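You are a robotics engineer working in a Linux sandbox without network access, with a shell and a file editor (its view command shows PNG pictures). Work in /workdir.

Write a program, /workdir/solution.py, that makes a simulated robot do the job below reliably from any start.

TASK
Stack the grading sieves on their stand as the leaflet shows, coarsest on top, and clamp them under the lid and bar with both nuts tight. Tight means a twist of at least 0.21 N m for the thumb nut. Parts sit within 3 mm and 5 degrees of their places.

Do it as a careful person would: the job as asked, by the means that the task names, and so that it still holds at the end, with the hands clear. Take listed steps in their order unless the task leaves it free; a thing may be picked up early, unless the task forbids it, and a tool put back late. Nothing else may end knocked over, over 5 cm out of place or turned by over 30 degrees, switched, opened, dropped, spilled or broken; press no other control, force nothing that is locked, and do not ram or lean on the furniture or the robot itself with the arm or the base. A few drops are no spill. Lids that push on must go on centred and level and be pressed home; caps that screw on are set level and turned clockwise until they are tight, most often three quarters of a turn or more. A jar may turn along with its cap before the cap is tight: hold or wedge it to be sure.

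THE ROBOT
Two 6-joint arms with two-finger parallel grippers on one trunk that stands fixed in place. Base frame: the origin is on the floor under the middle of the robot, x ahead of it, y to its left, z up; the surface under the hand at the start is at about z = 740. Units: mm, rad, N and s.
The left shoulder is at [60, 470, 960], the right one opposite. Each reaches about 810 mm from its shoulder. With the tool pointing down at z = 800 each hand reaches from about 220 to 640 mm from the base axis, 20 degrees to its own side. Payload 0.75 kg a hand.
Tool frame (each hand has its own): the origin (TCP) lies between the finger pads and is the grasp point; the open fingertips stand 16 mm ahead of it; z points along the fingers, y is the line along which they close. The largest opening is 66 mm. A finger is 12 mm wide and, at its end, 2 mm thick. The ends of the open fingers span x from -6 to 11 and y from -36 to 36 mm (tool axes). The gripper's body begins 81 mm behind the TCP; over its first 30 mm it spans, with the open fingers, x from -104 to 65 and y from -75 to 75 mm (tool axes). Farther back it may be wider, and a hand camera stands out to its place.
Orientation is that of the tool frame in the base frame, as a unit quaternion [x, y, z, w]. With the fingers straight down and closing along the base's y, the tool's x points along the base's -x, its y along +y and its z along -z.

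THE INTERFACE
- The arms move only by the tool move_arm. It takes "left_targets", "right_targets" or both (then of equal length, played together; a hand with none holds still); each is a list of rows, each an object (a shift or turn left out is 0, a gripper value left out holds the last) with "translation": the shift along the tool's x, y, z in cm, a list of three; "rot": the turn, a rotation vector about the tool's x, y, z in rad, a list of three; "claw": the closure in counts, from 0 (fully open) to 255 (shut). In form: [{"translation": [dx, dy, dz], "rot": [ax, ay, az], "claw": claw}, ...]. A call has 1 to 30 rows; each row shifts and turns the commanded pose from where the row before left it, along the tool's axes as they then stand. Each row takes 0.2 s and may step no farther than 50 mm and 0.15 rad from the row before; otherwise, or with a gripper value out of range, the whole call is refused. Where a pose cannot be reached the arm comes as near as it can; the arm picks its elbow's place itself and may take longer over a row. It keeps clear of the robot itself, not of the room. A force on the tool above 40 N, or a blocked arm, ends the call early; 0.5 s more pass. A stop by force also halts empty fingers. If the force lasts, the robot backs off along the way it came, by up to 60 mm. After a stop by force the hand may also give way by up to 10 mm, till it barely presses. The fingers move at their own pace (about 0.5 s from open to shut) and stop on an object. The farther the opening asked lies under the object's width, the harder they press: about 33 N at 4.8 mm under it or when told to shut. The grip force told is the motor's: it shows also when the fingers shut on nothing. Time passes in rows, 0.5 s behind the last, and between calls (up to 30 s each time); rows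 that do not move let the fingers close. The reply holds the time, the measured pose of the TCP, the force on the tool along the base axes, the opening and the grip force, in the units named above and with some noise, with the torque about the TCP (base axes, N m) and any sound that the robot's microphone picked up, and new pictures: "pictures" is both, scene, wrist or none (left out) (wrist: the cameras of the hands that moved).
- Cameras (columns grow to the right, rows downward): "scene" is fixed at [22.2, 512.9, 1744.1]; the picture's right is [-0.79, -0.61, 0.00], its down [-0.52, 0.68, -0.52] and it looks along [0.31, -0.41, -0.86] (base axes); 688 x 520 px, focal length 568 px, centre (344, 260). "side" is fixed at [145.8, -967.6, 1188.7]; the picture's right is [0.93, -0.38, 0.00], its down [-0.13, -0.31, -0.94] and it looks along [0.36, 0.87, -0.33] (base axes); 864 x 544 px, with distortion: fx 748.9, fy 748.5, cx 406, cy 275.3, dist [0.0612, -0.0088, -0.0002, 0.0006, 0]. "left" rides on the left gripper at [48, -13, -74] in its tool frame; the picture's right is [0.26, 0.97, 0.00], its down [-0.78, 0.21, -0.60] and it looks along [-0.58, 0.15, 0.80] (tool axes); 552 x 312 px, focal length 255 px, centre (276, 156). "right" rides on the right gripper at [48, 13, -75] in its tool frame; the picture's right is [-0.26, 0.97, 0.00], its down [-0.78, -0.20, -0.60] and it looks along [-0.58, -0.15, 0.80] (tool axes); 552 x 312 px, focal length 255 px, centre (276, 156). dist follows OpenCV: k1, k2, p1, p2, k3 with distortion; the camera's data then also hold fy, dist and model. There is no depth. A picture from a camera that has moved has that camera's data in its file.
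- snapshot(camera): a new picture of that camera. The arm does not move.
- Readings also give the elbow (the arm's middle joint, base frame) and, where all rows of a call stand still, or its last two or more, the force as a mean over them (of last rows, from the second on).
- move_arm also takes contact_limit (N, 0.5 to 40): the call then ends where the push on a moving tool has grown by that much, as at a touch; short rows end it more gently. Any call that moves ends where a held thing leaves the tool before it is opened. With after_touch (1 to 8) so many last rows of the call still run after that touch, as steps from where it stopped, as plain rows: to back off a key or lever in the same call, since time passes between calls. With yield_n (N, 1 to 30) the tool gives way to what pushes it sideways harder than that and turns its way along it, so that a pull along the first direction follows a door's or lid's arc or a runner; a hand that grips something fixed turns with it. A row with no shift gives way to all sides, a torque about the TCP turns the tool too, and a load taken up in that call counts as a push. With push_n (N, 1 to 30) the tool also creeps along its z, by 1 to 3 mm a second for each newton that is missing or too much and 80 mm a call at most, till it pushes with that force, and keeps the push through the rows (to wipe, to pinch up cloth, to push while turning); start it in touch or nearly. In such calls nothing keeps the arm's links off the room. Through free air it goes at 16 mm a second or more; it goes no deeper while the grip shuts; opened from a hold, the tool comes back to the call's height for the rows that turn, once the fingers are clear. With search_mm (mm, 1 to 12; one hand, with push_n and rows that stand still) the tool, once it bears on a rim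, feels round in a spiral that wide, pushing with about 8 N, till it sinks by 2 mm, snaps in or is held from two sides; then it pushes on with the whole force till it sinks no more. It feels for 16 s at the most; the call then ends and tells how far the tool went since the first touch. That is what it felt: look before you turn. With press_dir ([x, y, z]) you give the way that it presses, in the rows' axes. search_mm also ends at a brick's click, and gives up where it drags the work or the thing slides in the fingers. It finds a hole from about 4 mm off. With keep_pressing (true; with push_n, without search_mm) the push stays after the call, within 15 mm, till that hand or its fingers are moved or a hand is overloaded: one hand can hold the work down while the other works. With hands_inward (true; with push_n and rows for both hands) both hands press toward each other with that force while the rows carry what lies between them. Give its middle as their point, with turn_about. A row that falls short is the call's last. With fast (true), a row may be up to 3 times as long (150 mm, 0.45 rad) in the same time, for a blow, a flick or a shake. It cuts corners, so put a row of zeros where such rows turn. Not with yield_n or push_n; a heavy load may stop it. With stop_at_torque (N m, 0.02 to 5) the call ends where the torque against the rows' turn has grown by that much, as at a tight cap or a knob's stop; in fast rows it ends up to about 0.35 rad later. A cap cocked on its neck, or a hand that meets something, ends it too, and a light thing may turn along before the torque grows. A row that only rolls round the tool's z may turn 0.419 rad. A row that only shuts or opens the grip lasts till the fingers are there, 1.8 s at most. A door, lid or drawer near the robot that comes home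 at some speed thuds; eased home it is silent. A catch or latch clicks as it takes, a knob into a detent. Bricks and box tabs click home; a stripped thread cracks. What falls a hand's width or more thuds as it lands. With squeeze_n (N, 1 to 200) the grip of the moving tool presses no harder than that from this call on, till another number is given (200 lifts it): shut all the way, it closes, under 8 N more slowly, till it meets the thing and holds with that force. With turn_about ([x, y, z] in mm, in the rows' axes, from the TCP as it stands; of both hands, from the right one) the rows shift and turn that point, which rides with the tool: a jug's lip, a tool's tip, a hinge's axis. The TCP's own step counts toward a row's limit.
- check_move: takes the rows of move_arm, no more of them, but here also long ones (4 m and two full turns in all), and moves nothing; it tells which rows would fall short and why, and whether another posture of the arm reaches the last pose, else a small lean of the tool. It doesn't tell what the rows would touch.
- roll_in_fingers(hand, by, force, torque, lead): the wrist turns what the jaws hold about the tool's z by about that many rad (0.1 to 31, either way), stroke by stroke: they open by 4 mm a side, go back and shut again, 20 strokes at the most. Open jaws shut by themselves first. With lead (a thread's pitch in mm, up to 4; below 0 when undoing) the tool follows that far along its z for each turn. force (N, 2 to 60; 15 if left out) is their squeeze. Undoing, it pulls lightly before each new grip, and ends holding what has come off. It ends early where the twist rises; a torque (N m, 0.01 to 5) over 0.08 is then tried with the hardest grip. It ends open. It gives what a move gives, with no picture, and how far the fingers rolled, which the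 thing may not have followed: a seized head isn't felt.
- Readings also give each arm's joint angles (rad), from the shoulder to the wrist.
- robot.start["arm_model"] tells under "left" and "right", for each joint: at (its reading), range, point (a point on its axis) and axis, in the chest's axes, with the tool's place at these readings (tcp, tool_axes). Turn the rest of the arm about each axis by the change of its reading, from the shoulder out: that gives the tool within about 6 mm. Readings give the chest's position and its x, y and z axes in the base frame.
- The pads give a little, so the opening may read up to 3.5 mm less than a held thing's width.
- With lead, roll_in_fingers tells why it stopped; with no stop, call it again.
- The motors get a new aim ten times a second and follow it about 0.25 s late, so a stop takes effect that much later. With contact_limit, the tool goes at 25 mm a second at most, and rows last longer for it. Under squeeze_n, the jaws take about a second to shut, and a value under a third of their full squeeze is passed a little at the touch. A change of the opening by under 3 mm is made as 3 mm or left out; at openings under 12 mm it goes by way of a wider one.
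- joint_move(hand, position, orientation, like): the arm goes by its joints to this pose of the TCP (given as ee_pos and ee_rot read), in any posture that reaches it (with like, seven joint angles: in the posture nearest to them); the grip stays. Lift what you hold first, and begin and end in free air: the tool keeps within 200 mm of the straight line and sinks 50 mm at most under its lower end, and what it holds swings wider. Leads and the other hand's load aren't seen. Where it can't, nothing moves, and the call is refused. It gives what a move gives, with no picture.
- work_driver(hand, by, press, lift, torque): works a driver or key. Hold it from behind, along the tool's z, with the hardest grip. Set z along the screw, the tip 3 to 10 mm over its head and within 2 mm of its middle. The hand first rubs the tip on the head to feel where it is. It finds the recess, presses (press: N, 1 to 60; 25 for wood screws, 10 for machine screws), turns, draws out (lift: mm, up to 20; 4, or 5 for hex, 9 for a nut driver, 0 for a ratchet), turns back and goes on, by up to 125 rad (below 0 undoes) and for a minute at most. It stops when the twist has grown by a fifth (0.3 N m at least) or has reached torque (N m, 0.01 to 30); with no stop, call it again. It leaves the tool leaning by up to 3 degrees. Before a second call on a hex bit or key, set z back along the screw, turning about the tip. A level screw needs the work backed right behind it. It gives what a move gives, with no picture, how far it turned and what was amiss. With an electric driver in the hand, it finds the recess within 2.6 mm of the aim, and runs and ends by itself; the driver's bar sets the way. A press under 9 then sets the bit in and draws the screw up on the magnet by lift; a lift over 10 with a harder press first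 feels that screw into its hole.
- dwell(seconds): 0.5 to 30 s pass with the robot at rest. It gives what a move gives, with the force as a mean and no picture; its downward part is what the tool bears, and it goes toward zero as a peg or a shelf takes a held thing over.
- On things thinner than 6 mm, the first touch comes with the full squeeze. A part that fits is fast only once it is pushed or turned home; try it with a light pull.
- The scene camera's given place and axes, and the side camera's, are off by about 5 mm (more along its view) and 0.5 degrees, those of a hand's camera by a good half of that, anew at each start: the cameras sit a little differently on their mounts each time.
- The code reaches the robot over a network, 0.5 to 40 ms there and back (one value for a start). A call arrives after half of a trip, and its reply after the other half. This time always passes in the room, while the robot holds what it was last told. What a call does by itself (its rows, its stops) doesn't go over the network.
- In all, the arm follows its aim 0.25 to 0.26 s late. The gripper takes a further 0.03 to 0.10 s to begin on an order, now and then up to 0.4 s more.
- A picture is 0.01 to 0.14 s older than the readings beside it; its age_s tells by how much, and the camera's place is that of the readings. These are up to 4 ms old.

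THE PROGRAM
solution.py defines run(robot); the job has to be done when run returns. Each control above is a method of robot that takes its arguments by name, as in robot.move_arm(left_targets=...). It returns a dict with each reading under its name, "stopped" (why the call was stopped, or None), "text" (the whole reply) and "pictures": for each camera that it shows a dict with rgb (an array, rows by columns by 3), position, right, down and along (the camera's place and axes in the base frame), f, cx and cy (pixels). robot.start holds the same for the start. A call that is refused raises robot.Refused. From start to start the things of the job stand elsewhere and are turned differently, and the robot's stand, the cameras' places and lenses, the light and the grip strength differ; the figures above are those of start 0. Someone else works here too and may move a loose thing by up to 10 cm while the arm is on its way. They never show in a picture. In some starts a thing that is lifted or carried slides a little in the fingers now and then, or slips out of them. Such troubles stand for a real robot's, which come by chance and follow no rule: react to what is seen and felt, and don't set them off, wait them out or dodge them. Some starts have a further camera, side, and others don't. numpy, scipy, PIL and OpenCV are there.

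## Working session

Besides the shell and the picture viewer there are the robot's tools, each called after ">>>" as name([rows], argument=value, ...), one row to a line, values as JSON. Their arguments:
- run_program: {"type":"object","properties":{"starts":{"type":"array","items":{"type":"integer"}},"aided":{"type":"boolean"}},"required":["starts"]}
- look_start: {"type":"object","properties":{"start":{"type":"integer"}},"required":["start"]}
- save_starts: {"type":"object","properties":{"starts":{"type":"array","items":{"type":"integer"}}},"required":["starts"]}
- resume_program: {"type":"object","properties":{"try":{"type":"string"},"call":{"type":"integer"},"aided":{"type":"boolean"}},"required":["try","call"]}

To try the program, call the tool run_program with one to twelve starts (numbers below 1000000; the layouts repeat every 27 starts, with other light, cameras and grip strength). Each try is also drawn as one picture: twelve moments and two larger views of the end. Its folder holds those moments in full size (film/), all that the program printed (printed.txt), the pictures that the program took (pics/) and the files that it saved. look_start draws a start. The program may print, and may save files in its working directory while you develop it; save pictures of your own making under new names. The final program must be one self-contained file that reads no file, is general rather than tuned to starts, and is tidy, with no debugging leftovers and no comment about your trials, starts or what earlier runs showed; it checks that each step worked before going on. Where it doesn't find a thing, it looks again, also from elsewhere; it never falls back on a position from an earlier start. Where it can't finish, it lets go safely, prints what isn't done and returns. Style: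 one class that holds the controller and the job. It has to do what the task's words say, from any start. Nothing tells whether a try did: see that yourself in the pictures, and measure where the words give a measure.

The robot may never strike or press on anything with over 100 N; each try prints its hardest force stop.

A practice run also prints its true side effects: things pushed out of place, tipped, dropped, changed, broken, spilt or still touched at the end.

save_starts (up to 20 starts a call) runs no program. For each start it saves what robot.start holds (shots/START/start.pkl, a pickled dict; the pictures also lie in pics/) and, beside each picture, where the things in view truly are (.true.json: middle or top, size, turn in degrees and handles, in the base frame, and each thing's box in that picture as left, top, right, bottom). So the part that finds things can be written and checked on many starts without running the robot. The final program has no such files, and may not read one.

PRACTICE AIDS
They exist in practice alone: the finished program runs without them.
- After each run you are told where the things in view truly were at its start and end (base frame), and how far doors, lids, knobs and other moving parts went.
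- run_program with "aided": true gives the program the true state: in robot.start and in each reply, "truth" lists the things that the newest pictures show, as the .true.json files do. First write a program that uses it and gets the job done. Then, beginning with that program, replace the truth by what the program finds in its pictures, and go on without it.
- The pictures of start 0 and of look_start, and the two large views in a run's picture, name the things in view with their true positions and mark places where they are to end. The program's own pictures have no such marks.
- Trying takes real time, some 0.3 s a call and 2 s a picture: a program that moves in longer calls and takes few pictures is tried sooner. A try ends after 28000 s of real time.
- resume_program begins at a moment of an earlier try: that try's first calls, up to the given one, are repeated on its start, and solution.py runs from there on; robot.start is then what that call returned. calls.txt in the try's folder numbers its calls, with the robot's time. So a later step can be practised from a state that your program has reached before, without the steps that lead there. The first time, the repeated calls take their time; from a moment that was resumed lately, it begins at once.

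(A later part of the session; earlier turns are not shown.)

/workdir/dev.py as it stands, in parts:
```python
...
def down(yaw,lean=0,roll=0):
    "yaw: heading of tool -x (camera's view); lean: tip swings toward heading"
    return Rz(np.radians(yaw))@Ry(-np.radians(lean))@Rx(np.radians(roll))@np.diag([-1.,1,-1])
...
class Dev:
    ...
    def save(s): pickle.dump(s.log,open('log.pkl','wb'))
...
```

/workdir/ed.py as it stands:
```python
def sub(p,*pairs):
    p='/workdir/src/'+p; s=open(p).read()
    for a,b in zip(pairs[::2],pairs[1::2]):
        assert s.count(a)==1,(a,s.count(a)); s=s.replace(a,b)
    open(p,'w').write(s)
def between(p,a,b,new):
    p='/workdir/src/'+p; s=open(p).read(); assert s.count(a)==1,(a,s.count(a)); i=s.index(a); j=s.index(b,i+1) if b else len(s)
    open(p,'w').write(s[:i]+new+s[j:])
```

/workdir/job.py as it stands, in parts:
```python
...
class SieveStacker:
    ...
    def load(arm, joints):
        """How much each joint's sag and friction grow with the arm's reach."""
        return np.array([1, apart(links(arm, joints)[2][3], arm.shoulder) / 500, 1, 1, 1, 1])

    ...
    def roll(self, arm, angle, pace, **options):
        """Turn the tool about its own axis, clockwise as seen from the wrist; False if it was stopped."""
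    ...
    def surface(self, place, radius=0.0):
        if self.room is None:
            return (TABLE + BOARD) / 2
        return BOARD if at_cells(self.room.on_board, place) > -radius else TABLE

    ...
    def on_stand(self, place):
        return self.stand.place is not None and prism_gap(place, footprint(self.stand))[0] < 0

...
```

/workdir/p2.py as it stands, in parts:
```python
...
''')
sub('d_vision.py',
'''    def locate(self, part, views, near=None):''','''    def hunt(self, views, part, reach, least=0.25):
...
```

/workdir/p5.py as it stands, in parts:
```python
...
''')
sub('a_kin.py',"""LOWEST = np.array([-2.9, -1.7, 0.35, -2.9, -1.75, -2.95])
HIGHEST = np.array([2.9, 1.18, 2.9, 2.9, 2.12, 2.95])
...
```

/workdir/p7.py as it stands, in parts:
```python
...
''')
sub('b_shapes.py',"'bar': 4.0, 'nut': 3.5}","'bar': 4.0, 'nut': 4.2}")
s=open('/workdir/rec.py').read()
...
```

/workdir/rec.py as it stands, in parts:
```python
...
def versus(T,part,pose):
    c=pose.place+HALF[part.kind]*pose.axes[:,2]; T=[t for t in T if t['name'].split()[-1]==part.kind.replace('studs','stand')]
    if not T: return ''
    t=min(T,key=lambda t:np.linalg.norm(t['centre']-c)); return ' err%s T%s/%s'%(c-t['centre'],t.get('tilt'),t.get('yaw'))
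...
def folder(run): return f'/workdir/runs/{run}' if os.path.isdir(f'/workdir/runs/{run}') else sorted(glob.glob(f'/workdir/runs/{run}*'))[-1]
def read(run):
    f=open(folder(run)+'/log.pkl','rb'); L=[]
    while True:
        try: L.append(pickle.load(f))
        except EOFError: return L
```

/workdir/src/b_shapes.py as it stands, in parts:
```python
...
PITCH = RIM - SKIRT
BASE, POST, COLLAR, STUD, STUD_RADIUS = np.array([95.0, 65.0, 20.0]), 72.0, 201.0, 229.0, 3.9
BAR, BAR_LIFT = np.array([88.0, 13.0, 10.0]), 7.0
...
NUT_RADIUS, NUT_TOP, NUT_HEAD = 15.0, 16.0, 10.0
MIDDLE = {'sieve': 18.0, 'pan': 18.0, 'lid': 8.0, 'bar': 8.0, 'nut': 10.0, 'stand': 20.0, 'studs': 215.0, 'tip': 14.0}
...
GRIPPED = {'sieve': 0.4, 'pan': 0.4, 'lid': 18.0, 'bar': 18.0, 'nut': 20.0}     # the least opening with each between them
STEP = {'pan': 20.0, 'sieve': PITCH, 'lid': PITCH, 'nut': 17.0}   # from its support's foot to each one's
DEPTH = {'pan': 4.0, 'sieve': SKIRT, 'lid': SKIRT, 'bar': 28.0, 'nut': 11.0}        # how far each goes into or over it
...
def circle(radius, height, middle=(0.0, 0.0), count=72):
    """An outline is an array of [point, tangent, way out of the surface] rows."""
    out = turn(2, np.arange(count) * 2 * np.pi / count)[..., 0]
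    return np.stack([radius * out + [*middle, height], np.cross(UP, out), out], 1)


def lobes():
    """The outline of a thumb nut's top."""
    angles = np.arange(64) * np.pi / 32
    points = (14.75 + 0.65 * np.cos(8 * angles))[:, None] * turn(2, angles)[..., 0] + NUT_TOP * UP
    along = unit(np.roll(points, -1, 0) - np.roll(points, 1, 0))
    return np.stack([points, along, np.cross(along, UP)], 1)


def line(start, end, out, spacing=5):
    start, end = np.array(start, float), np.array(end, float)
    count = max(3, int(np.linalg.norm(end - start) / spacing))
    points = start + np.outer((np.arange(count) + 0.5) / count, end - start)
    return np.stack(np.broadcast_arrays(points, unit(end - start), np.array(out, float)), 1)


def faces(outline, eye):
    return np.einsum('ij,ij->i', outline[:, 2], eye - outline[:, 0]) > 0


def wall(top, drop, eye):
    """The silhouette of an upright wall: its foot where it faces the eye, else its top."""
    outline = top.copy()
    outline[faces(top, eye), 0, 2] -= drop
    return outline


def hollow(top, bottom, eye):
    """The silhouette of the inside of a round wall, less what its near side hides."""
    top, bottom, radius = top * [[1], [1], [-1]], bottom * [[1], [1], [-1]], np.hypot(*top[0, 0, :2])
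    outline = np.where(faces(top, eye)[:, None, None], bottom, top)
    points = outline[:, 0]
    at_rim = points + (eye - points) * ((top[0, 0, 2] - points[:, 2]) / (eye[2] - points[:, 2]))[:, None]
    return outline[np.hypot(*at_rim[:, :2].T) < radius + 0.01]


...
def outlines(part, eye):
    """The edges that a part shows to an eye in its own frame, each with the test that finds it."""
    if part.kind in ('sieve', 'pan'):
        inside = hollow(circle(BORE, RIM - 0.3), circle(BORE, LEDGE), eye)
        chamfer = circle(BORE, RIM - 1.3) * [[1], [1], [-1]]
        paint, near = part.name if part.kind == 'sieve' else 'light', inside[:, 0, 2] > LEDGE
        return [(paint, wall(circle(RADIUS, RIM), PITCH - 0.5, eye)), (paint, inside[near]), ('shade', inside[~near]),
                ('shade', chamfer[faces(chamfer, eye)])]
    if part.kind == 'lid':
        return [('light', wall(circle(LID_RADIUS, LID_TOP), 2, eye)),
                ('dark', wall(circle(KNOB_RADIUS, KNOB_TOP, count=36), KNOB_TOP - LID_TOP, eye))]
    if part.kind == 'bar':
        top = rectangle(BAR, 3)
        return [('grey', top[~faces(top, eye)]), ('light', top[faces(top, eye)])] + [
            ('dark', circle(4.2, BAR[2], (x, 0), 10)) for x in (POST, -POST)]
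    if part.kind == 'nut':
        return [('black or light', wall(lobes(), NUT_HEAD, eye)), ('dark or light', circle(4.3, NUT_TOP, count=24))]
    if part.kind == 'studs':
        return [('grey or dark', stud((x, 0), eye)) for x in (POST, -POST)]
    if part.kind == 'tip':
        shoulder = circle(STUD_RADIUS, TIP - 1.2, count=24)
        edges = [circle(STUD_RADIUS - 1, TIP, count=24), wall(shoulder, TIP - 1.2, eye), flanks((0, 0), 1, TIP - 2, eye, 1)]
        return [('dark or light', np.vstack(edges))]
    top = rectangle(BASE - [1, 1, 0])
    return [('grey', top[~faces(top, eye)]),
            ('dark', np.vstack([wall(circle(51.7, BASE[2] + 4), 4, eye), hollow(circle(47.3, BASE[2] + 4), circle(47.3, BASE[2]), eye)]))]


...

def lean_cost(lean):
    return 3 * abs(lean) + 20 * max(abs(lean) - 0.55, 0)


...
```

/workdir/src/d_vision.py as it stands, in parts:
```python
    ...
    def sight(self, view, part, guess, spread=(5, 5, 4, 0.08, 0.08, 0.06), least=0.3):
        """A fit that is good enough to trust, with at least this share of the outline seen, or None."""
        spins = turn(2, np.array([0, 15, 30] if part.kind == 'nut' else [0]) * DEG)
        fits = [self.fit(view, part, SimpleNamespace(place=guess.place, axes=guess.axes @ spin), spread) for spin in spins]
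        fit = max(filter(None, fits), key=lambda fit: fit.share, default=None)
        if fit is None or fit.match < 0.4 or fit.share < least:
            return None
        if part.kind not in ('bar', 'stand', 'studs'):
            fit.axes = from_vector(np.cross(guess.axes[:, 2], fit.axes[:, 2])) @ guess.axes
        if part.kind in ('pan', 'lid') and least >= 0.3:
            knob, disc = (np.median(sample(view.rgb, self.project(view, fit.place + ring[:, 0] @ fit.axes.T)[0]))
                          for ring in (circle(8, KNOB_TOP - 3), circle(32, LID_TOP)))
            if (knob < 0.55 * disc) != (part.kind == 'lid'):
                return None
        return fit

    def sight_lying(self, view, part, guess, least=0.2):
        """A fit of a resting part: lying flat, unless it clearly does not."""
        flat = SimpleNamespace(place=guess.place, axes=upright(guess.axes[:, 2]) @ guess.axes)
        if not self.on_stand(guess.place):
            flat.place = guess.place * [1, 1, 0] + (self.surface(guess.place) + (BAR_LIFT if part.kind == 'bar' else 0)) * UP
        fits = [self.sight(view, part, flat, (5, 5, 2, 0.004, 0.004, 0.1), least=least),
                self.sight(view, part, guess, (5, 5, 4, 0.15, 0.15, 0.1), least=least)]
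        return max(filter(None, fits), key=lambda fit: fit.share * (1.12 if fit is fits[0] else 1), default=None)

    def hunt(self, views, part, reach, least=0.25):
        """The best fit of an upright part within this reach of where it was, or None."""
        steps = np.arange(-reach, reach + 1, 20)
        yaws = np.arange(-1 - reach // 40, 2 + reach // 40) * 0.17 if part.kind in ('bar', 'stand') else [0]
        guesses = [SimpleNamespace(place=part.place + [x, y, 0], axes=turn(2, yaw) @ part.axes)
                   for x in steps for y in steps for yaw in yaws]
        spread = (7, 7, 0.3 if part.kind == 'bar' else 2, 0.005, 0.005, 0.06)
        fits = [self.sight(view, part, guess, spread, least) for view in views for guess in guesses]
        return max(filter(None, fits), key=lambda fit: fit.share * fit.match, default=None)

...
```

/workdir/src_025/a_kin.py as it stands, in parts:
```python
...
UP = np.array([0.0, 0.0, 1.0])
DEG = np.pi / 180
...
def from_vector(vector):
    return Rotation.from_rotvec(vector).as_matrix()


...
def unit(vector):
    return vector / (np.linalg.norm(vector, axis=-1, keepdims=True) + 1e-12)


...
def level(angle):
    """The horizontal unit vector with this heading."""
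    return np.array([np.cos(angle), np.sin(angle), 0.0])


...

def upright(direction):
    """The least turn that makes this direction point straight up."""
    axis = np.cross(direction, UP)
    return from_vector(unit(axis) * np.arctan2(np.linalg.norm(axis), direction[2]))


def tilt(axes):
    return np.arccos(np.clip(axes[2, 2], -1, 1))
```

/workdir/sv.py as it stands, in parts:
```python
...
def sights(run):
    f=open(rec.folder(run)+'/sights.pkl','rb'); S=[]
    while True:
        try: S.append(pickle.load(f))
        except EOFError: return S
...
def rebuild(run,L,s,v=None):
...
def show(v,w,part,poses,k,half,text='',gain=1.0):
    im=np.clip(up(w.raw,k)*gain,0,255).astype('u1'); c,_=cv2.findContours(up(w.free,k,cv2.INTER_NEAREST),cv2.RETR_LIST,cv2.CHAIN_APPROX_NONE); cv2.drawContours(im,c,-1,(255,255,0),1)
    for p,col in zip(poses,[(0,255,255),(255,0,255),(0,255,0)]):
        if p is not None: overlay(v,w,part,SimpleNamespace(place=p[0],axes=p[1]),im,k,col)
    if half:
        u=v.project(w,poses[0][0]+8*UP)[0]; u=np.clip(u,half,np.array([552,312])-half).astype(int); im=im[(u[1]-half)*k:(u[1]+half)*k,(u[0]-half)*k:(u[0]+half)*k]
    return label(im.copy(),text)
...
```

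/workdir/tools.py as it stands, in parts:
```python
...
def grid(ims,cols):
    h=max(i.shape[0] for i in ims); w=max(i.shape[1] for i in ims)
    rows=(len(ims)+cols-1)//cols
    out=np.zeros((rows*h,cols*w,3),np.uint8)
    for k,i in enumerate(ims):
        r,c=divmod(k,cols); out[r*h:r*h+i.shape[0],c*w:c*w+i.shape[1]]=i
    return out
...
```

View /workdir/v/a.png

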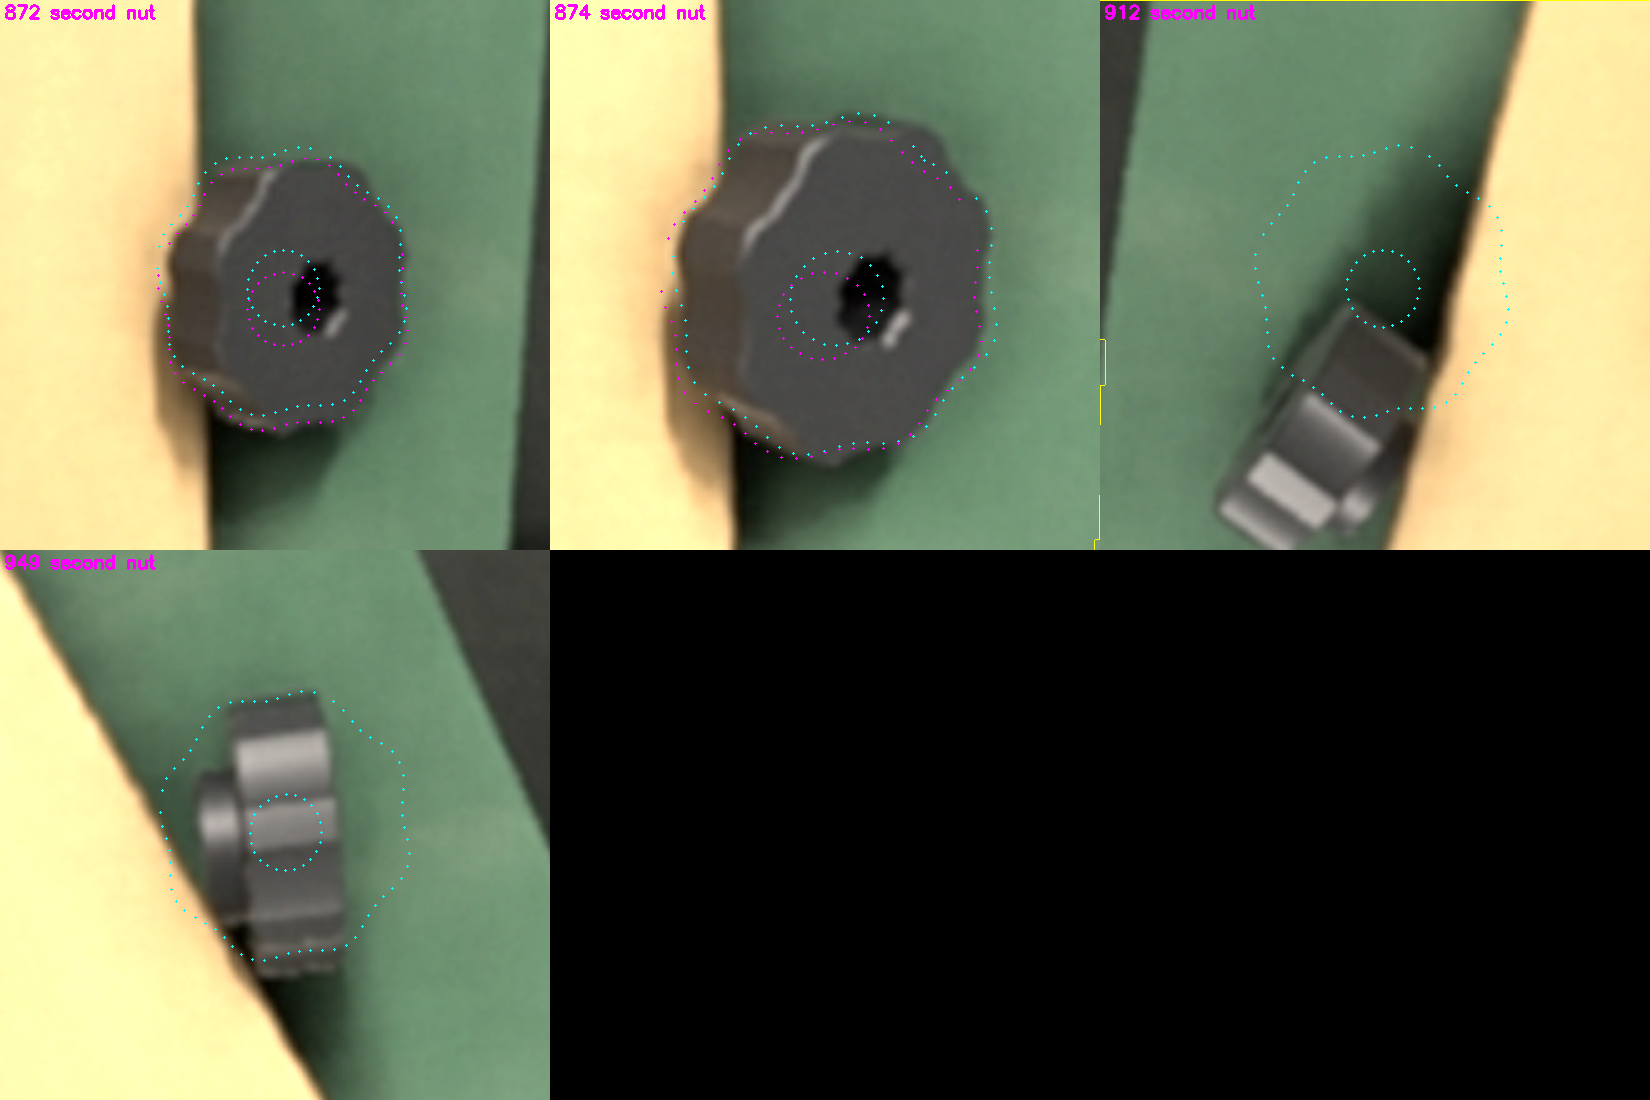

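```bash
cd /workdir; export OMP_NUM_THREADS=1; cat t27.py; python t27.py $(ls runs | grep 026_)
```

```text
"offsets of the stack from the stand's axis (truth) after each mount"
import rec,sys,numpy as np,glob
for run in sys.argv[1:]:
    L=rec.read(run); tr=open(rec.folder(run)+'/trace.txt').read().split('\n'); f=int(tr[0].split()[0])
    ends=[int(l.split()[0]) for l in tr if 'checkpoint mount' in l or 'checkpoint tighten' in l]+[f+len(L)-1]
    print(run)
    for n in ends:
        for i in range(n-f,0,-1):
            T=L[i][2].get('truth') if isinstance(L[i][2],dict) else None
            if T and any('stand' in t['name'] for t in T): break
        s=[t for t in T if 'stand' in t['name']][0]; c=np.array(s['centre'])
        S=sorted([t for t in T if np.hypot(*(np.array(t['centre'])-c)[:2])<20 and t is not s],key=lambda t:t['centre'][2])
        print(' ',n,s['centre'][:2],s['yaw'],*['%d:%d,%d'%(t['centre'][2],*(np.array(t['centre'])-c)[:2]) for t in S])
026_start23
  191 [405.0, 10.0] -94.0 774:0,1
  227 [405.0, 10.0] -94.0 774:0,1 796:-1,1
  267 [405.0, 10.0] -94.0 774:0,1 796:0,1 818:1,0
  298 [405.0, 10.0] -94.0 774:0,0 796:1,0 818:1,0 840:1,0
  330 [405.0, 10.0] -94.0 774:0,0 796:0,0 818:1,0 840:0,-1 862:0,-1
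  373 [405.0, 10.0] -94.0 774:0,0 796:0,0 818:1,0 840:0,-1 862:0,-1 884:0,-2
  408 [405.0, 10.0] -94.0 774:0,0 796:0,0 818:1,0 840:0,-1 862:0,-1 884:-1,-1 906:-1,-1
  454 [405.0, 10.0] -94.0 774:0,1 796:-1,1 818:-1,1 840:-1,1 862:-1,1 884:-1,0 906:-1,0 927:0,-1
  485 [405.0, 10.0] -94.0 774:0,1 796:-1,1 818:-1,1 840:-1,1 862:-1,1 884:-1,0 906:-1,0 927:0,-1 946:-1,0
  513 [405.0, 10.0] -94.0 774:0,1 796:-1,1 818:-1,1 840:-1,1 862:-1,1 884:-1,0 906:-1,0 927:0,-1 946:-1,0
  579 [405.0, 10.0] -94.0 774:0,0 796:0,0 818:-1,0 840:-1,0 862:-1,0 884:-1,-1 906:0,-1 927:0,-1 946:-1,-1
  611 [405.0, 10.0] -94.0 774:1,0 796:0,0 818:0,1 840:-1,1 862:0,0 884:0,0 906:0,-1 927:0,-1 946:-1,-1
  678 [406.0, 10.0] -94.0 774:0,1 796:-1,1 818:-1,1 840:-1,1 862:-1,0 884:-1,0 906:0,0 927:0,-1 946:-1,-1
  680 [406.0, 10.0] -94.0 774:0,1 796:-1,1 818:-1,1 840:-1,1 862:-1,0 884:-1,0 906:0,0 927:0,-1 946:-1,-1
026_start25
  149 [403.0, -6.0] 96.0 774:0,0
  180 [403.0, -6.0] 96.0 774:1,0 796:1,0
  213 [403.0, -6.0] 96.0 774:1,0 796:1,0 818:2,-1
  245 [403.0, -6.0] 96.0 774:1,0 796:1,0 818:2,0 840:2,1
  278 [403.0, -6.0] 96.0 774:1,0 796:1,0 818:2,0 840:2,1 862:3,1
  308 [403.0, -6.0] 96.0 774:1,0 796:1,0 818:2,0 840:2,1 862:3,1 884:3,1
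  353 [403.0, -6.0] 96.0 774:1,0 796:1,0 818:2,0 840:2,1 862:2,1 884:2,2 906:2,2
  411 [403.0, -6.0] 96.0 774:1,0 796:1,0 818:2,1 840:2,1 862:2,1 884:1,0 906:1,0 927:0,0
  441 [403.0, -6.0] 96.0 774:1,0 796:1,0 818:2,1 840:2,1 862:2,1 884:1,0 906:1,0 927:0,0 946:0,-1
  479 [403.0, -6.0] 96.0 774:1,0 796:1,0 818:2,1 840:2,1 862:2,1 884:1,0 906:1,0 927:0,0 946:0,-1
  542 [404.0, -6.0] 96.0 774:0,0 796:0,0 818:1,1 840:1,1 862:1,1 884:0,0 906:0,0 927:-1,0 946:-1,-1
  579 [404.0, -6.0] 96.0 774:0,0 796:0,0 818:1,1 840:1,1 862:1,1 884:0,0 906:0,0 927:-1,0 946:-1,-1
  642 [404.0, -6.0] 96.0 774:1,0 796:1,0 818:2,0 840:2,1 862:2,0 884:1,0 906:1,-1 927:0,-1 946:0,-1
  645 [404.0, -6.0] 96.0 774:1,0 796:1,0 818:2,0 840:2,1 862:2,0 884:1,0 906:1,-1 927:0,-1 946:0,-1
026_start29
  182 [401.0, 21.0] -105.0 774:0,0
  213 [401.0, 21.0] -105.0 774:0,0 796:0,-1
  257 [401.0, 21.0] -105.0 774:0,-1 796:0,-1 818:0,-1
  290 [401.0, 21.0] -105.0 774:0,-1 796:0,-1 818:0,0 840:0,-1
  320 [401.0, 21.0] -105.0 774:0,-1 796:0,-1 818:0,-1 840:1,-1 862:1,-1
  358 [401.0, 21.0] -105.0 774:1,-1 796:0,-1 818:0,-1 840:1,-1 862:1,-1 884:2,-1
  391 [401.0, 21.0] -105.0 774:0,-1 796:0,-1 818:0,-1 840:1,-1 862:1,0 884:1,0 906:2,0
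  445 [401.0, 21.0] -105.0 774:1,-1 796:1,-1 818:2,-1 840:2,-1 862:2,-1 884:1,-1 906:1,-1 927:0,0
  481 [401.0, 21.0] -105.0 774:1,-1 796:1,-1 818:2,-1 840:2,-1 862:2,-1 884:1,-1 906:1,-1 927:0,0 946:-1,-1
  513 [401.0, 21.0] -105.0 774:1,-1 796:1,-1 818:2,-1 840:2,-1 862:2,-1 884:1,-1 906:1,-1 927:0,0 946:-1,-1
  580 [402.0, 18.0] -106.0 774:0,0 796:1,0 818:1,0 840:1,0 862:1,0 884:1,0 906:1,0 927:0,0 946:-1,0
  625 [402.0, 19.0] -106.0 774:0,-1 796:1,-1 818:1,-1 840:1,-1 862:1,-1 884:1,-1 906:1,-1 927:0,-1 946:-1,-1
  689 [402.0, 19.0] -106.0 774:0,-1 796:1,-1 818:1,-1 840:2,-1 862:2,-1 884:2,-1 906:2,-1 927:1,-1 946:0,-1
  691 [402.0, 19.0] -106.0 774:0,-1 796:1,-1 818:1,-1 840:2,-1 862:2,-1 884:2,-1 906:2,-1 927:1,-1 946:0,-1
026_start30
  166 [364.0, 21.0] -124.0 774:0,0
  199 [364.0, 21.0] -124.0 774:0,0 796:1,0
  237 [364.0, 21.0] -124.0 774:0,0 796:0,0 818:0,0
  272 [364.0, 21.0] -124.0 774:1,0 796:1,1 818:1,1 840:2,1
  306 [364.0, 21.0] -124.0 774:1,0 796:1,0 818:2,0 840:2,0 862:3,0
  339 [364.0, 21.0] -124.0 774:1,0 796:1,0 818:2,-1 840:2,-1 862:3,-1 884:3,0
  370 [364.0, 21.0] -124.0 774:1,0 796:1,0 818:2,0 840:2,0 862:3,0 884:3,0 906:3,1
  415 [364.0, 21.0] -124.0 774:1,0 796:1,0 818:2,0 840:2,0 862:3,0 884:2,0 906:2,0 927:1,0
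  444 [364.0, 21.0] -124.0 774:1,0 796:1,0 818:2,0 840:2,0 862:3,0 884:2,0 906:2,0 927:1,0 946:-1,0
  489 [364.0, 21.0] -124.0 774:1,0 796:1,0 818:2,0 840:2,0 862:3,0 884:2,0 906:2,0 927:1,0 946:-1,0
  567 [365.0, 22.0] -125.0 774:0,0 796:0,0 818:1,-1 840:1,-1 862:2,0 884:2,0 906:1,0 927:1,0 946:-1,0
  603 [365.0, 22.0] -125.0 774:0,0 796:0,0 818:1,-1 840:1,-1 862:2,0 884:2,0 906:1,0 927:1,0 946:-1,0
  673 [364.0, 22.0] -125.0 774:1,0 796:1,0 818:2,-1 840:2,-1 862:3,0 884:3,0 906:3,0 927:2,0 946:0,0
  676 [364.0, 22.0] -125.0 774:1,0 796:1,0 818:2,-1 840:2,-1 862:3,0 884:3,0 906:3,0 927:2,0 946:0,0
026_start34
  731 [481.0, 157.0] -142.0 774:-1,0
  766 [481.0, 157.0] -142.0 774:0,0 796:0,-1
  821 [481.0, 157.0] -142.0 774:0,0 796:0,-1 818:1,0
  851 [481.0, 157.0] -142.0 774:0,0 796:0,0 818:1,0 840:1,-1
  909 [481.0, 157.0] -142.0 774:0,0 796:0,0 818:1,0 840:1,0 862:1,0
  940 [481.0, 157.0] -142.0 774:0,0 796:0,0 818:1,0 840:1,0 862:1,-1 884:1,-1
  971 [481.0, 157.0] -142.0 774:0,0 796:0,0 818:0,0 840:0,0 862:1,0 884:0,0 906:0,0
  1021 [481.0, 157.0] -142.0 774:0,0 796:0,0 818:0,0 840:0,0 862:0,1 884:-1,1 906:0,0 927:-1,1
  1051 [481.0, 157.0] -142.0 774:0,0 796:0,0 818:0,0 840:0,0 862:0,1 884:-1,1 906:0,0 927:-1,1 946:1,0
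  1085 [481.0, 157.0] -142.0 774:0,0 796:0,0 818:0,0 840:0,0 862:0,1 884:-1,1 906:0,0 927:-1,1 946:1,0
  1162 [481.0, 158.0] -142.0 774:0,0 796:0,0 818:1,0 840:0,0 862:0,1 884:0,1 906:0,1 927:0,1 946:1,0
  1178 [481.0, 158.0] -142.0 774:0,0 796:0,0 818:1,0 840:0,0 862:0,1 884:0,1 906:0,1 927:0,1 946:1,0
026_start36
  77 [518.0, 236.0] 67.0 774:0,0
  107 [518.0, 236.0] 67.0 774:-1,0 796:-1,1
  163 [518.0, 236.0] 67.0 774:0,0 796:0,0 818:1,0
  194 [518.0, 236.0] 67.0 774:0,0 796:0,0 818:1,0 840:1,-1
  225 [518.0, 236.0] 67.0 774:0,0 796:0,0 818:1,-1 840:1,-1 862:1,-2
  258 [518.0, 236.0] 67.0 774:1,0 796:1,0 818:1,0 840:1,0 862:1,0 884:1,0
  292 [518.0, 236.0] 67.0 774:1,0 796:1,0 818:1,0 840:1,0 862:2,0 884:2,0 906:3,0
  410 [518.0, 236.0] 67.0 774:0,-1 796:0,0 818:0,0 840:0,0 862:1,-1 884:0,-1 906:0,-1 927:-1,-1
  440 [518.0, 236.0] 67.0 774:0,-1 796:0,0 818:0,0 840:0,0 862:1,-1 884:0,-1 906:0,-1 927:-1,-1 946:-1,1
  471 [518.0, 236.0] 67.0 774:0,-1 796:0,0 818:0,0 840:0,0 862:1,-1 884:0,-1 906:0,-1 927:-1,-2 946:-1,1
  554 [518.0, 235.0] 67.0 774:1,0 796:0,0 818:1,0 840:1,0 862:1,0 884:1,-1 906:0,-1 927:0,-1 946:0,1
  587 [518.0, 235.0] 67.0 774:1,0 796:0,0 818:1,0 840:1,0 862:1,0 884:1,-1 906:0,-1 927:0,-1 946:0,1
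  660 [517.0, 237.0] 68.0 774:1,-1 796:0,0 818:1,0 840:1,0 862:1,-1 884:1,-1 906:1,-1 927:0,-1 946:0,0
  662 [517.0, 237.0] 68.0 774:1,-1 796:0,0 818:1,0 840:1,0 862:1,-1 884:1,-1 906:1,-1 927:0,-1 946:0,0
026_start39
  265 [378.0, 56.0] 34.0 774:0,-1
  297 [378.0, 56.0] 34.0 774:0,0 796:0,0
  332 [378.0, 56.0] 34.0 774:0,0 796:0,-1 818:0,0
  365 [378.0, 56.0] 34.0 774:0,-1 796:0,-1 818:-1,-1 840:-1,-1
  404 [378.0, 56.0] 34.0 774:0,-1 796:0,-1 818:0,-1 840:-1,-2 862:0,-2
  448 [378.0, 56.0] 34.0 774:0,-1 796:0,-1 818:0,-2 840:0,-1 862:0,-1 884:0,-1
  478 [378.0, 56.0] 34.0 774:0,-1 796:0,-1 818:0,-2 840:0,-1 862:0,-1 884:0,-1 906:-1,-1
  521 [378.0, 56.0] 34.0 774:0,0 796:0,0 818:-1,0 840:-1,1 862:-1,1 884:-1,1 906:0,1 927:0,1
  750 [378.0, 56.0] 34.0 774:0,0 796:0,0 818:0,-1 840:0,-1 862:0,0 884:0,0 906:0,0 927:1,0 946:-1,0
  786 [378.0, 56.0] 34.0 774:0,0 796:0,0 818:0,-1 840:0,-1 862:0,0 884:0,0 906:0,0 927:1,0 946:-1,0
  853 [378.0, 56.0] 33.0 774:0,0 796:0,0 818:0,0 840:0,0 862:0,0 884:0,0 906:1,1 927:1,1 946:0,1
  982 [378.0, 56.0] 33.0 774:0,0 796:0,0 818:0,0 840:0,0 862:0,0 884:0,0 906:1,1 927:1,1 946:0,1
026_start41
  218 [422.0, 187.0] 174.0 774:0,-1
  250 [422.0, 187.0] 174.0 774:0,-1 796:0,-1
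  302 [422.0, 187.0] 174.0 774:0,-1 796:0,-1 818:1,-1
  356 [422.0, 187.0] 174.0 774:0,0 796:0,-1 818:0,-1 840:0,-1
  415 [422.0, 187.0] 174.0 774:0,0 796:0,0 818:1,0 840:1,0 862:1,0
  448 [422.0, 187.0] 174.0 774:0,0 796:0,0 818:1,1 840:1,1 862:2,2 884:2,2
  478 [422.0, 187.0] 174.0 774:0,0 796:0,0 818:1,0 840:1,0 862:1,0 884:2,0 906:2,-1
  517 [422.0, 187.0] 174.0 774:0,0 796:0,0 818:1,-1 840:1,-1 862:1,-1 884:1,-1 906:1,0 927:1,0
  547 [422.0, 187.0] 174.0 774:0,0 796:0,0 818:1,-1 840:1,-1 862:1,-1 884:1,-1 906:1,0 927:1,0 946:-1,0
  575 [422.0, 187.0] 174.0 774:0,0 796:0,0 818:1,-1 840:1,-1 862:1,-1 884:1,-1 906:1,0 927:1,0 946:-1,0
  648 [423.0, 188.0] 175.0 774:0,0 796:0,0 818:1,0 840:1,-1 862:1,-1 884:1,0 906:1,0 927:1,1 946:-1,0
  686 [423.0, 188.0] 175.0 774:0,0 796:0,0 818:1,0 840:1,-1 862:1,-1 884:1,0 906:1,0 927:1,1 946:-1,0
  750 [423.0, 188.0] 175.0 774:0,0 796:0,0 818:0,0 840:1,-1 862:1,-1 884:1,0 906:1,0 927:1,1 946:-1,0
  752 [423.0, 188.0] 175.0 774:0,0 796:0,0 818:0,0 840:1,-1 862:1,-1 884:1,0 906:1,0 927:1,1 946:-1,0
026_start43
  209 [476.0, 201.0] -143.0 774:0,-1
  240 [476.0, 201.0] -143.0 774:0,-1 796:-1,-1
  298 [476.0, 201.0] -143.0 774:0,-1 796:0,-1 818:0,-1
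  329 [476.0, 201.0] -143.0 774:0,-1 796:0,-1 818:0,-1 840:0,-1
  381 [476.0, 201.0] -143.0 774:0,-1 796:0,-1 818:0,-1 840:0,-1 862:-1,-2
  413 [476.0, 201.0] -143.0 774:0,-1 796:0,-1 818:0,-1 840:0,-1 862:0,-2 884:-1,-2
  453 [476.0, 201.0] -143.0 774:0,-1 796:0,-1 818:0,-1 840:0,-2 862:0,-3 884:0,-3 906:0,-4
  504 [476.0, 201.0] -143.0 774:0,-1 796:0,-1 818:0,-2 840:0,-2 862:0,-3 884:-1,-3 906:-1,-2 927:-1,-2
  539 [476.0, 201.0] -143.0 774:0,-1 796:0,-1 818:0,-2 840:0,-2 862:0,-3 884:-1,-3 906:-1,-2 927:-1,-2 946:1,-1
  716 [476.0, 201.0] -143.0 774:0,0 796:0,-1 818:0,-1 840:0,-2 862:0,-2 884:-1,-2 906:-1,-2 927:-1,-1 946:1,0
  781 [476.0, 201.0] -143.0 774:0,0 796:0,0 818:0,-1 840:0,-1 862:0,-2 884:0,-1 906:0,-1 927:0,0 946:1,0
  812 [476.0, 201.0] -143.0 774:0,0 796:0,0 818:0,0 840:0,-1 862:0,-1 884:0,-1 906:0,-1 927:0,0 946:1,0
  881 [475.0, 201.0] -143.0 774:0,0 796:1,0 818:1,-1 840:1,-1 862:0,-2 884:0,-2 906:0,-1 927:0,0 946:2,0
  883 [475.0, 201.0] -143.0 774:0,0 796:1,0 818:1,-1 840:1,-1 862:0,-2 884:0,-2 906:0,-1 927:0,0 946:2,0
026_start45
  217 [432.0, 229.0] -26.0 774:0,0
  249 [432.0, 229.0] -26.0 774:0,1 796:0,1
  299 [432.0, 229.0] -26.0 774:0,1 796:0,1 818:0,1
  334 [432.0, 229.0] -26.0 774:0,1 796:0,1 818:0,1 840:1,1
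  388 [432.0, 229.0] -26.0 774:0,0 796:0,1 818:0,1 840:1,1 862:1,1
  419 [432.0, 229.0] -26.0 774:0,0 796:0,1 818:0,1 840:1,1 862:1,2 884:2,2
  449 [432.0, 229.0] -26.0 774:0,0 796:0,1 818:0,1 840:1,1 862:1,2 884:2,2 906:2,2
  516 [432.0, 229.0] -26.0 774:0,0 796:1,1 818:1,1 840:1,1 862:1,1 884:1,1 906:1,0 927:1,0
  557 [432.0, 229.0] -26.0 774:0,0 796:1,1 818:1,1 840:1,1 862:1,1 884:1,1 906:1,0 927:1,0 946:1,0
  587 [432.0, 229.0] -26.0 774:0,0 796:1,1 818:1,1 840:1,1 862:1,1 884:1,1 906:1,0 927:1,0 946:1,1
  657 [432.0, 229.0] -26.0 774:1,0 796:1,0 818:1,0 840:1,1 862:2,1 884:2,1 906:2,1 927:1,1 946:1,0
  690 [432.0, 229.0] -26.0 774:1,0 796:1,0 818:1,0 840:1,1 862:2,1 884:2,1 906:2,1 927:1,1 946:1,0
  755 [432.0, 229.0] -26.0 774:1,0 796:1,0 818:1,0 840:1,1 862:2,1 884:2,1 906:2,2 927:2,2 946:1,0
  757 [432.0, 229.0] -26.0 774:1,0 796:1,0 818:1,0 840:1,1 862:2,1 884:2,1 906:2,2 927:2,2 946:1,0
026_start46
  180 [404.0, -8.0] -86.0 774:0,1
  213 [404.0, -8.0] -86.0 774:0,1 796:0,1
  261 [404.0, -8.0] -86.0 774:0,1 796:0,1 818:1,1
  304 [404.0, -8.0] -86.0 774:0,1 796:0,1 818:0,2 840:0,2
  342 [404.0, -8.0] -86.0 774:0,1 796:0,1 818:0,2 840:-1,2 862:-1,2
  378 [404.0, -8.0] -86.0 774:0,1 796:0,1 818:0,2 840:0,2 862:0,2 884:1,2
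  408 [404.0, -8.0] -86.0 774:0,1 796:0,1 818:0,1 840:0,2 862:1,2 884:1,1 906:2,1
  448 [404.0, -8.0] -86.0 774:0,1 796:0,1 818:0,1 840:0,1 862:0,1 884:1,0 906:1,0 927:1,0
  517 [404.0, -8.0] -86.0 774:0,1 796:0,1 818:0,1 840:0,1 862:0,1 884:1,0 906:1,0 927:1,0 946:0,-1
  554 [404.0, -8.0] -86.0 774:0,1 796:0,1 818:0,1 840:0,1 862:1,1 884:1,0 906:1,0 927:2,0 946:0,-1
  622 [405.0, -7.0] -86.0 774:0,1 796:0,1 818:0,1 840:0,1 862:0,0 884:1,0 906:1,0 927:2,0 946:0,-1
  659 [405.0, -7.0] -86.0 774:0,1 796:0,1 818:0,0 840:0,1 862:0,0 884:1,0 906:1,0 927:2,0 946:0,-1
  734 [405.0, -7.0] -86.0 774:0,0 796:0,1 818:1,0 840:0,1 862:1,0 884:1,0 906:1,-1 927:2,0 946:1,-1
  737 [405.0, -7.0] -86.0 774:0,0 796:0,1 818:1,0 840:0,1 862:1,0 884:1,0 906:1,-1 927:2,0 946:1,-1
026_start47
  153 [407.0, -10.0] -87.0 774:0,1
  186 [407.0, -10.0] -87.0 774:0,1 796:1,0
  220 [407.0, -10.0] -87.0 774:0,0 796:1,0 818:1,0
  260 [407.0, -10.0] -87.0 774:0,0 796:1,0 818:1,0 840:1,0
  300 [407.0, -10.0] -87.0 774:0,0 796:1,0 818:1,0 840:1,0 862:1,0
  333 [407.0, -10.0] -87.0 774:0,0 796:1,0 818:1,0 840:1,0 862:1,0 884:2,0
  366 [407.0, -10.0] -87.0 774:0,0 796:1,0 818:1,0 840:1,1 862:2,1 884:2,1 906:3,1
  419 [407.0, -10.0] -87.0 774:0,0 796:1,1 818:0,1 840:1,1 862:1,1 884:1,2 906:0,2 927:0,2
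  452 [407.0, -10.0] -87.0 774:0,0 796:1,1 818:0,1 840:1,1 862:1,1 884:1,2 906:0,2 927:0,2 946:-1,0
  536 [407.0, -10.0] -87.0 774:0,0 796:1,1 818:0,1 840:1,1 862:1,1 884:1,2 906:0,2 927:0,2 946:-1,-1
  600 [407.0, -9.0] -87.0 774:1,0 796:1,0 818:0,0 840:1,0 862:1,0 884:1,1 906:1,1 927:0,1 946:0,-1
  632 [407.0, -9.0] -87.0 774:1,0 796:1,0 818:0,0 840:1,0 862:1,0 884:1,1 906:1,1 927:0,1 946:0,-1
  697 [407.0, -10.0] -87.0 774:1,0 796:1,1 818:0,1 840:1,1 862:1,1 884:1,1 906:1,1 927:0,1 946:0,0
  700 [407.0, -10.0] -87.0 774:1,0 796:1,1 818:0,1 840:1,1 862:1,1 884:1,1 906:1,1 927:0,1 946:0,0
```

```bash
cd /workdir; export OMP_NUM_THREADS=1; cat > t52.py <<'E'
"estimated against true offsets from the axis after each mount"
import rec,sys,numpy as np,pickle,glob,collections
A=collections.defaultdict(list)
for run in sys.argv[1:]:
    L=rec.read(run); tr=open(rec.folder(run)+'/trace.txt').read().split('\n'); f=int(tr[0].split()[0])
    for n in [int(l.split()[0]) for l in tr if 'checkpoint mount' in l]:
        S=pickle.load(open(rec.folder(run)+'/state_%d.pkl'%n,'rb'))
        for i in range(n-f,0,-1):
            T=L[i][2].get('truth') if isinstance(L[i][2],dict) else None
            if T and any('stand' in t['name'] for t in T): break
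        s=[t for t in T if 'stand' in t['name']][0]; c=np.array(s['centre'])
        top=[p for p in S['layers'] if p.seated][-1]
        if top.kind=='bar': continue
        t=max([t for t in T if np.hypot(*(np.array(t['centre'])-c)[:2])<20 and t is not s],key=lambda t:t['centre'][2])
        arm=S['active']; r=(c-arm.shoulder)[:2]; r/=np.linalg.norm(r); R=np.array([r,[-r[1]*arm.sign,r[0]*arm.sign]])
        A[top.name].append(np.r_[R@(top.place-S['stand'].place)[:2],R@(np.array(t['centre'])-c)[:2],(top.place-S['stand'].place)[:2],(np.array(t['centre'])-c)[:2]])
np.set_printoptions(precision=2)
for k,a in A.items():
    a=np.array(a); print('%7s'%k,len(a),'radial est/true',a[:,:4].mean(0),'sd',a[:,:4].std(0),'xy est/true',a[:,4:].mean(0),'err sd',(a[:,:2]-a[:,2:4]).std(0))
E
python t52.py $(ls runs | grep '026_')
```

```text
    pan 12 radial est/true [-0.16  0.12  0.3   0.38] sd [0.5  1.12 0.49 0.33] xy est/true [-0.17 -0.1  -0.08  0.  ] err sd [0.65 1.13]
 purple 12 radial est/true [-0.12  0.15 -0.05 -0.04] sd [0.96 1.03 0.77 0.75] xy est/true [-0.24 -0.08  0.    0.  ] err sd [0.9  0.93]
   blue 12 radial est/true [ 0.41 -0.19  0.44 -0.46] sd [1.22 1.2  0.66 0.71] xy est/true [ 0.45 -0.36  0.67 -0.17] err sd [1.27 1.16]
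  green 12 radial est/true [ 0.41  0.17  0.45 -0.36] sd [0.81 1.25 0.73 1.18] xy est/true [ 0.2  -0.4   0.67 -0.08] err sd [0.72 1.26]
 yellow 12 radial est/true [ 0.47  0.41  0.71 -0.34] sd [0.6  1.42 1.03 1.47] xy est/true [ 0.12 -0.54  0.83 -0.33] err sd [1.02 0.99]
 orange 12 radial est/true [ 1.03 -0.49  0.89 -0.99] sd [0.9  1.51 0.78 1.67] xy est/true [ 1.08 -0.44  1.33  0.  ] err sd [0.86 1.28]
    red 12 radial est/true [ 0.85 -1.1   0.91 -0.92] sd [0.83 1.68 0.94 2.01] xy est/true [1.48 0.11 1.42 0.  ] err sd [0.81 1.2 ]
    lid 12 radial est/true [-0.07 -0.29  0.1   0.05] sd [0.44 0.68 0.81 0.96] xy est/true [ 0.2  -0.07  0.08  0.  ] err sd [0.44 0.82]
```

```bash
cd /workdir; export OMP_NUM_THREADS=1; cat > e1.py <<'E'
from ed import *
# --- bar edges, nut outline from any side
sub('b_shapes.py',
"[('grey', top[~faces(top, eye)]), ('light', top[faces(top, eye)])] + [","[('grey or dark or light', top[~faces(top, eye)]), ('dark or light', top[faces(top, eye)])] + [",
"""        return [('black or light', wall(lobes(), NUT_HEAD, eye)), ('dark or light', circle(4.3, NUT_TOP, count=24))]
""","""        rise = unit(eye - NUT_HEAD * UP)[2]
        head, hole = contour(lobes(), NUT_HEAD, eye), circle(4.3, NUT_TOP * (rise > 0), count=24)
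        hub = contour(circle(8, 6, count=24), 6, eye)
        return [('black or light', head), ('dark or light', hole) if abs(rise) > 0.35 else ('black or light', hub[hub[:, 0, 2] < 6])]
""",
'''def hollow(top, bottom, eye):''','''def contour(top, drop, eye):
    """The silhouette of a prism seen from above, below or beside."""
    front, rims = faces(top, eye), []
    for way, height in ((1, top[0, 0, 2]), (-1, top[0, 0, 2] - drop)):
        rim = top[front != (way * (eye[2] - height) > 0)]
        rim[:, 0, 2], rim[:, 2, 2] = height, way
        rims.append(rim)
    flanks = [line(point, point - drop * UP, out, 1.5) for point, _, out in top[front != np.roll(front, 1)]]
    return np.vstack(rims + (flanks if abs(unit(eye - top[:, 0].mean(0))[2]) < 0.7 else []))


def hollow(top, bottom, eye):''',
"""STEP = {'pan': 20.0, 'sieve': PITCH, 'lid': PITCH, 'nut': 17.0}   # from its support's foot to each one's""",
"""STEP = {'pan': 20.0, 'sieve': PITCH, 'lid': PITCH, 'bar': COLLAR, 'nut': COLLAR + 17}   # from its support's foot to each one's""",
'''def lean_cost(lean):''','''def tumbles(nut):
    """The other ways in which a nut that is taken for flat can lie: leaning on something, on its rim or upside down."""
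    for angle, height, ways in ((35, 11.5, 8), (90, NUT_RADIUS, 12), (180, 8.0, 1)):
        for way in np.arange(ways) * 2 * np.pi / ways:
            axes = from_vector(angle * DEG * level(way))
            yield SimpleNamespace(place=nut.place + height * UP - 8 * axes[:, 2], axes=axes)


def lean_cost(lean):''')
sub('a_kin.py','''def upright(direction):
    """The least turn that makes this direction point straight up."""
    axis = np.cross(direction, UP)
    return from_vector(unit(axis) * np.arctan2(np.linalg.norm(axis), direction[2]))
''','''def swung(axes, direction):
    """These axes after the least turn that lays their z along a direction."""
    axis = np.cross(axes[:, 2], direction) + 1e-9 * axes[:, 0]
    return from_vector(axis / np.linalg.norm(axis) * np.arctan2(np.linalg.norm(axis), axes[:, 2] @ direction)) @ axes
''')
sub('d_vision.py',"fit.axes = from_vector(np.cross(guess.axes[:, 2], fit.axes[:, 2])) @ guess.axes","fit.axes = swung(guess.axes, fit.axes[:, 2])")
between('d_vision.py','    def sight_lying(','    def hunt(','''    def sight_lying(self, view, part, guess, least=0.2):
        """A fit of a resting part: lying flat, unless it clearly does not."""
        place = guess.place + MIDDLE[part.kind] * (guess.axes[:, 2] - UP)
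        flat, loose = SimpleNamespace(place=place, axes=swung(guess.axes, UP)), not self.on_stand(place)
        if loose:
            place[2] = self.surface(place) + (BAR_LIFT if part.kind == 'bar' else 0)
        fits = [self.sight(view, part, flat, (5, 5, 2, 0.004, 0.004, 0.1), least=least),
                self.sight(view, part, guess, (5, 5, 4, 0.15, 0.15, 0.1), least=least)]
        if part.kind == 'nut' and loose and not any(fit and fit.match > 0.72 for fit in fits):
            fits += [self.sight(view, part, pose, (4, 4, 3, 0.15, 0.15, 0.15), least=0.55) for pose in tumbles(flat)]
        fit = max(filter(None, fits), key=lambda fit: fit.share * (1.12 if fit is fits[0] else 1), default=None)
        if fit and part.kind == 'nut':
            fit.axes = swung(guess.axes, fit.axes[:, 2])
        return fit

''')
E
python e1.py; grep -n "upright(" src/*.py; cat > t53.py <<'E'
"bench: nuts lying in odd ways"
from sv import *
run='026_start39'; L=rec.read(run); S=sights(run); ims=[]; job=None
for n in (758,760,872,874,912,949):
    s=[s for s in S if s[0]==n][0]; v,w=rebuild(run,L,s)
    v.__dict__.update(pickle.load(open(rec.folder(run)+'/state_853.pkl','rb')))
    nut=v.nuts[1]; t=time.time(); g=SimpleNamespace(place=s[6][0],axes=s[6][1])
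    if n==912: g.place=g.place+[-3,-16,0]
    f=v.sight_lying(w,nut,g); print(n,'%.1f s'%(time.time()-t),f and (f.place,f.axes[:,2]*10,np.degrees(tilt(f.axes)),f.match,f.share,rec.versus(w.truth,nut,f)))
    ims.append(show(v,w,nut,[(f or g).place,(f or g).axes] and [((f or g).place,(f or g).axes)],5,55,str(n),1.6))
save('a',grid(ims,3))
E
python t53.py
```

```text
758 0.2 s (array([336.2, 243.5, 749.6]), array([ 0.,  0., 10.]), np.float64(0.025003105253704545), np.float64(0.9431818181818182), np.float64(0.9431818181818182), ' err[-3.8  0.5  1.6] T0/53.0')
760 0.3 s (array([336.8, 243.3, 749. ]), array([ 0.,  0., 10.]), np.float64(0.07421147910975363), np.float64(0.875), np.float64(0.875), ' err[-3.2  0.3  1. ] T0/53.0')
872 2.2 s (array([293.3, 434.6, 748. ]), array([-6., -0.,  8.]), np.float64(36.85161291468485), np.float64(0.75), np.float64(0.75), ' err[-2.5  2.6  3.4] T35/180.0')
874 2.8 s (array([293.5, 433.2, 746.6]), array([-5.9,  0.2,  8.1]), np.float64(36.25231672366899), np.float64(0.7954545454545454), np.float64(0.7954545454545454), ' err[-2.2  1.4  2. ] T35/180.0')
912 2.2 s (array([294.5, 410.9, 750.5]), array([-9.2,  3.9,  0.5]), np.float64(87.32596517683072), np.float64(0.7962962962962963), np.float64(0.7962962962962963), ' err[-0.8  0.1 -5.2] T90/67.0')
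949 2.1 s (array([294.9, 416.2, 748.6]), array([-9.1,  4.2, -0.5]), np.float64(92.5845600609852), np.float64(0.8165137614678899), np.float64(0.8165137614678899), ' err[-0.4  5.5 -7.8] T90/67.0')
```

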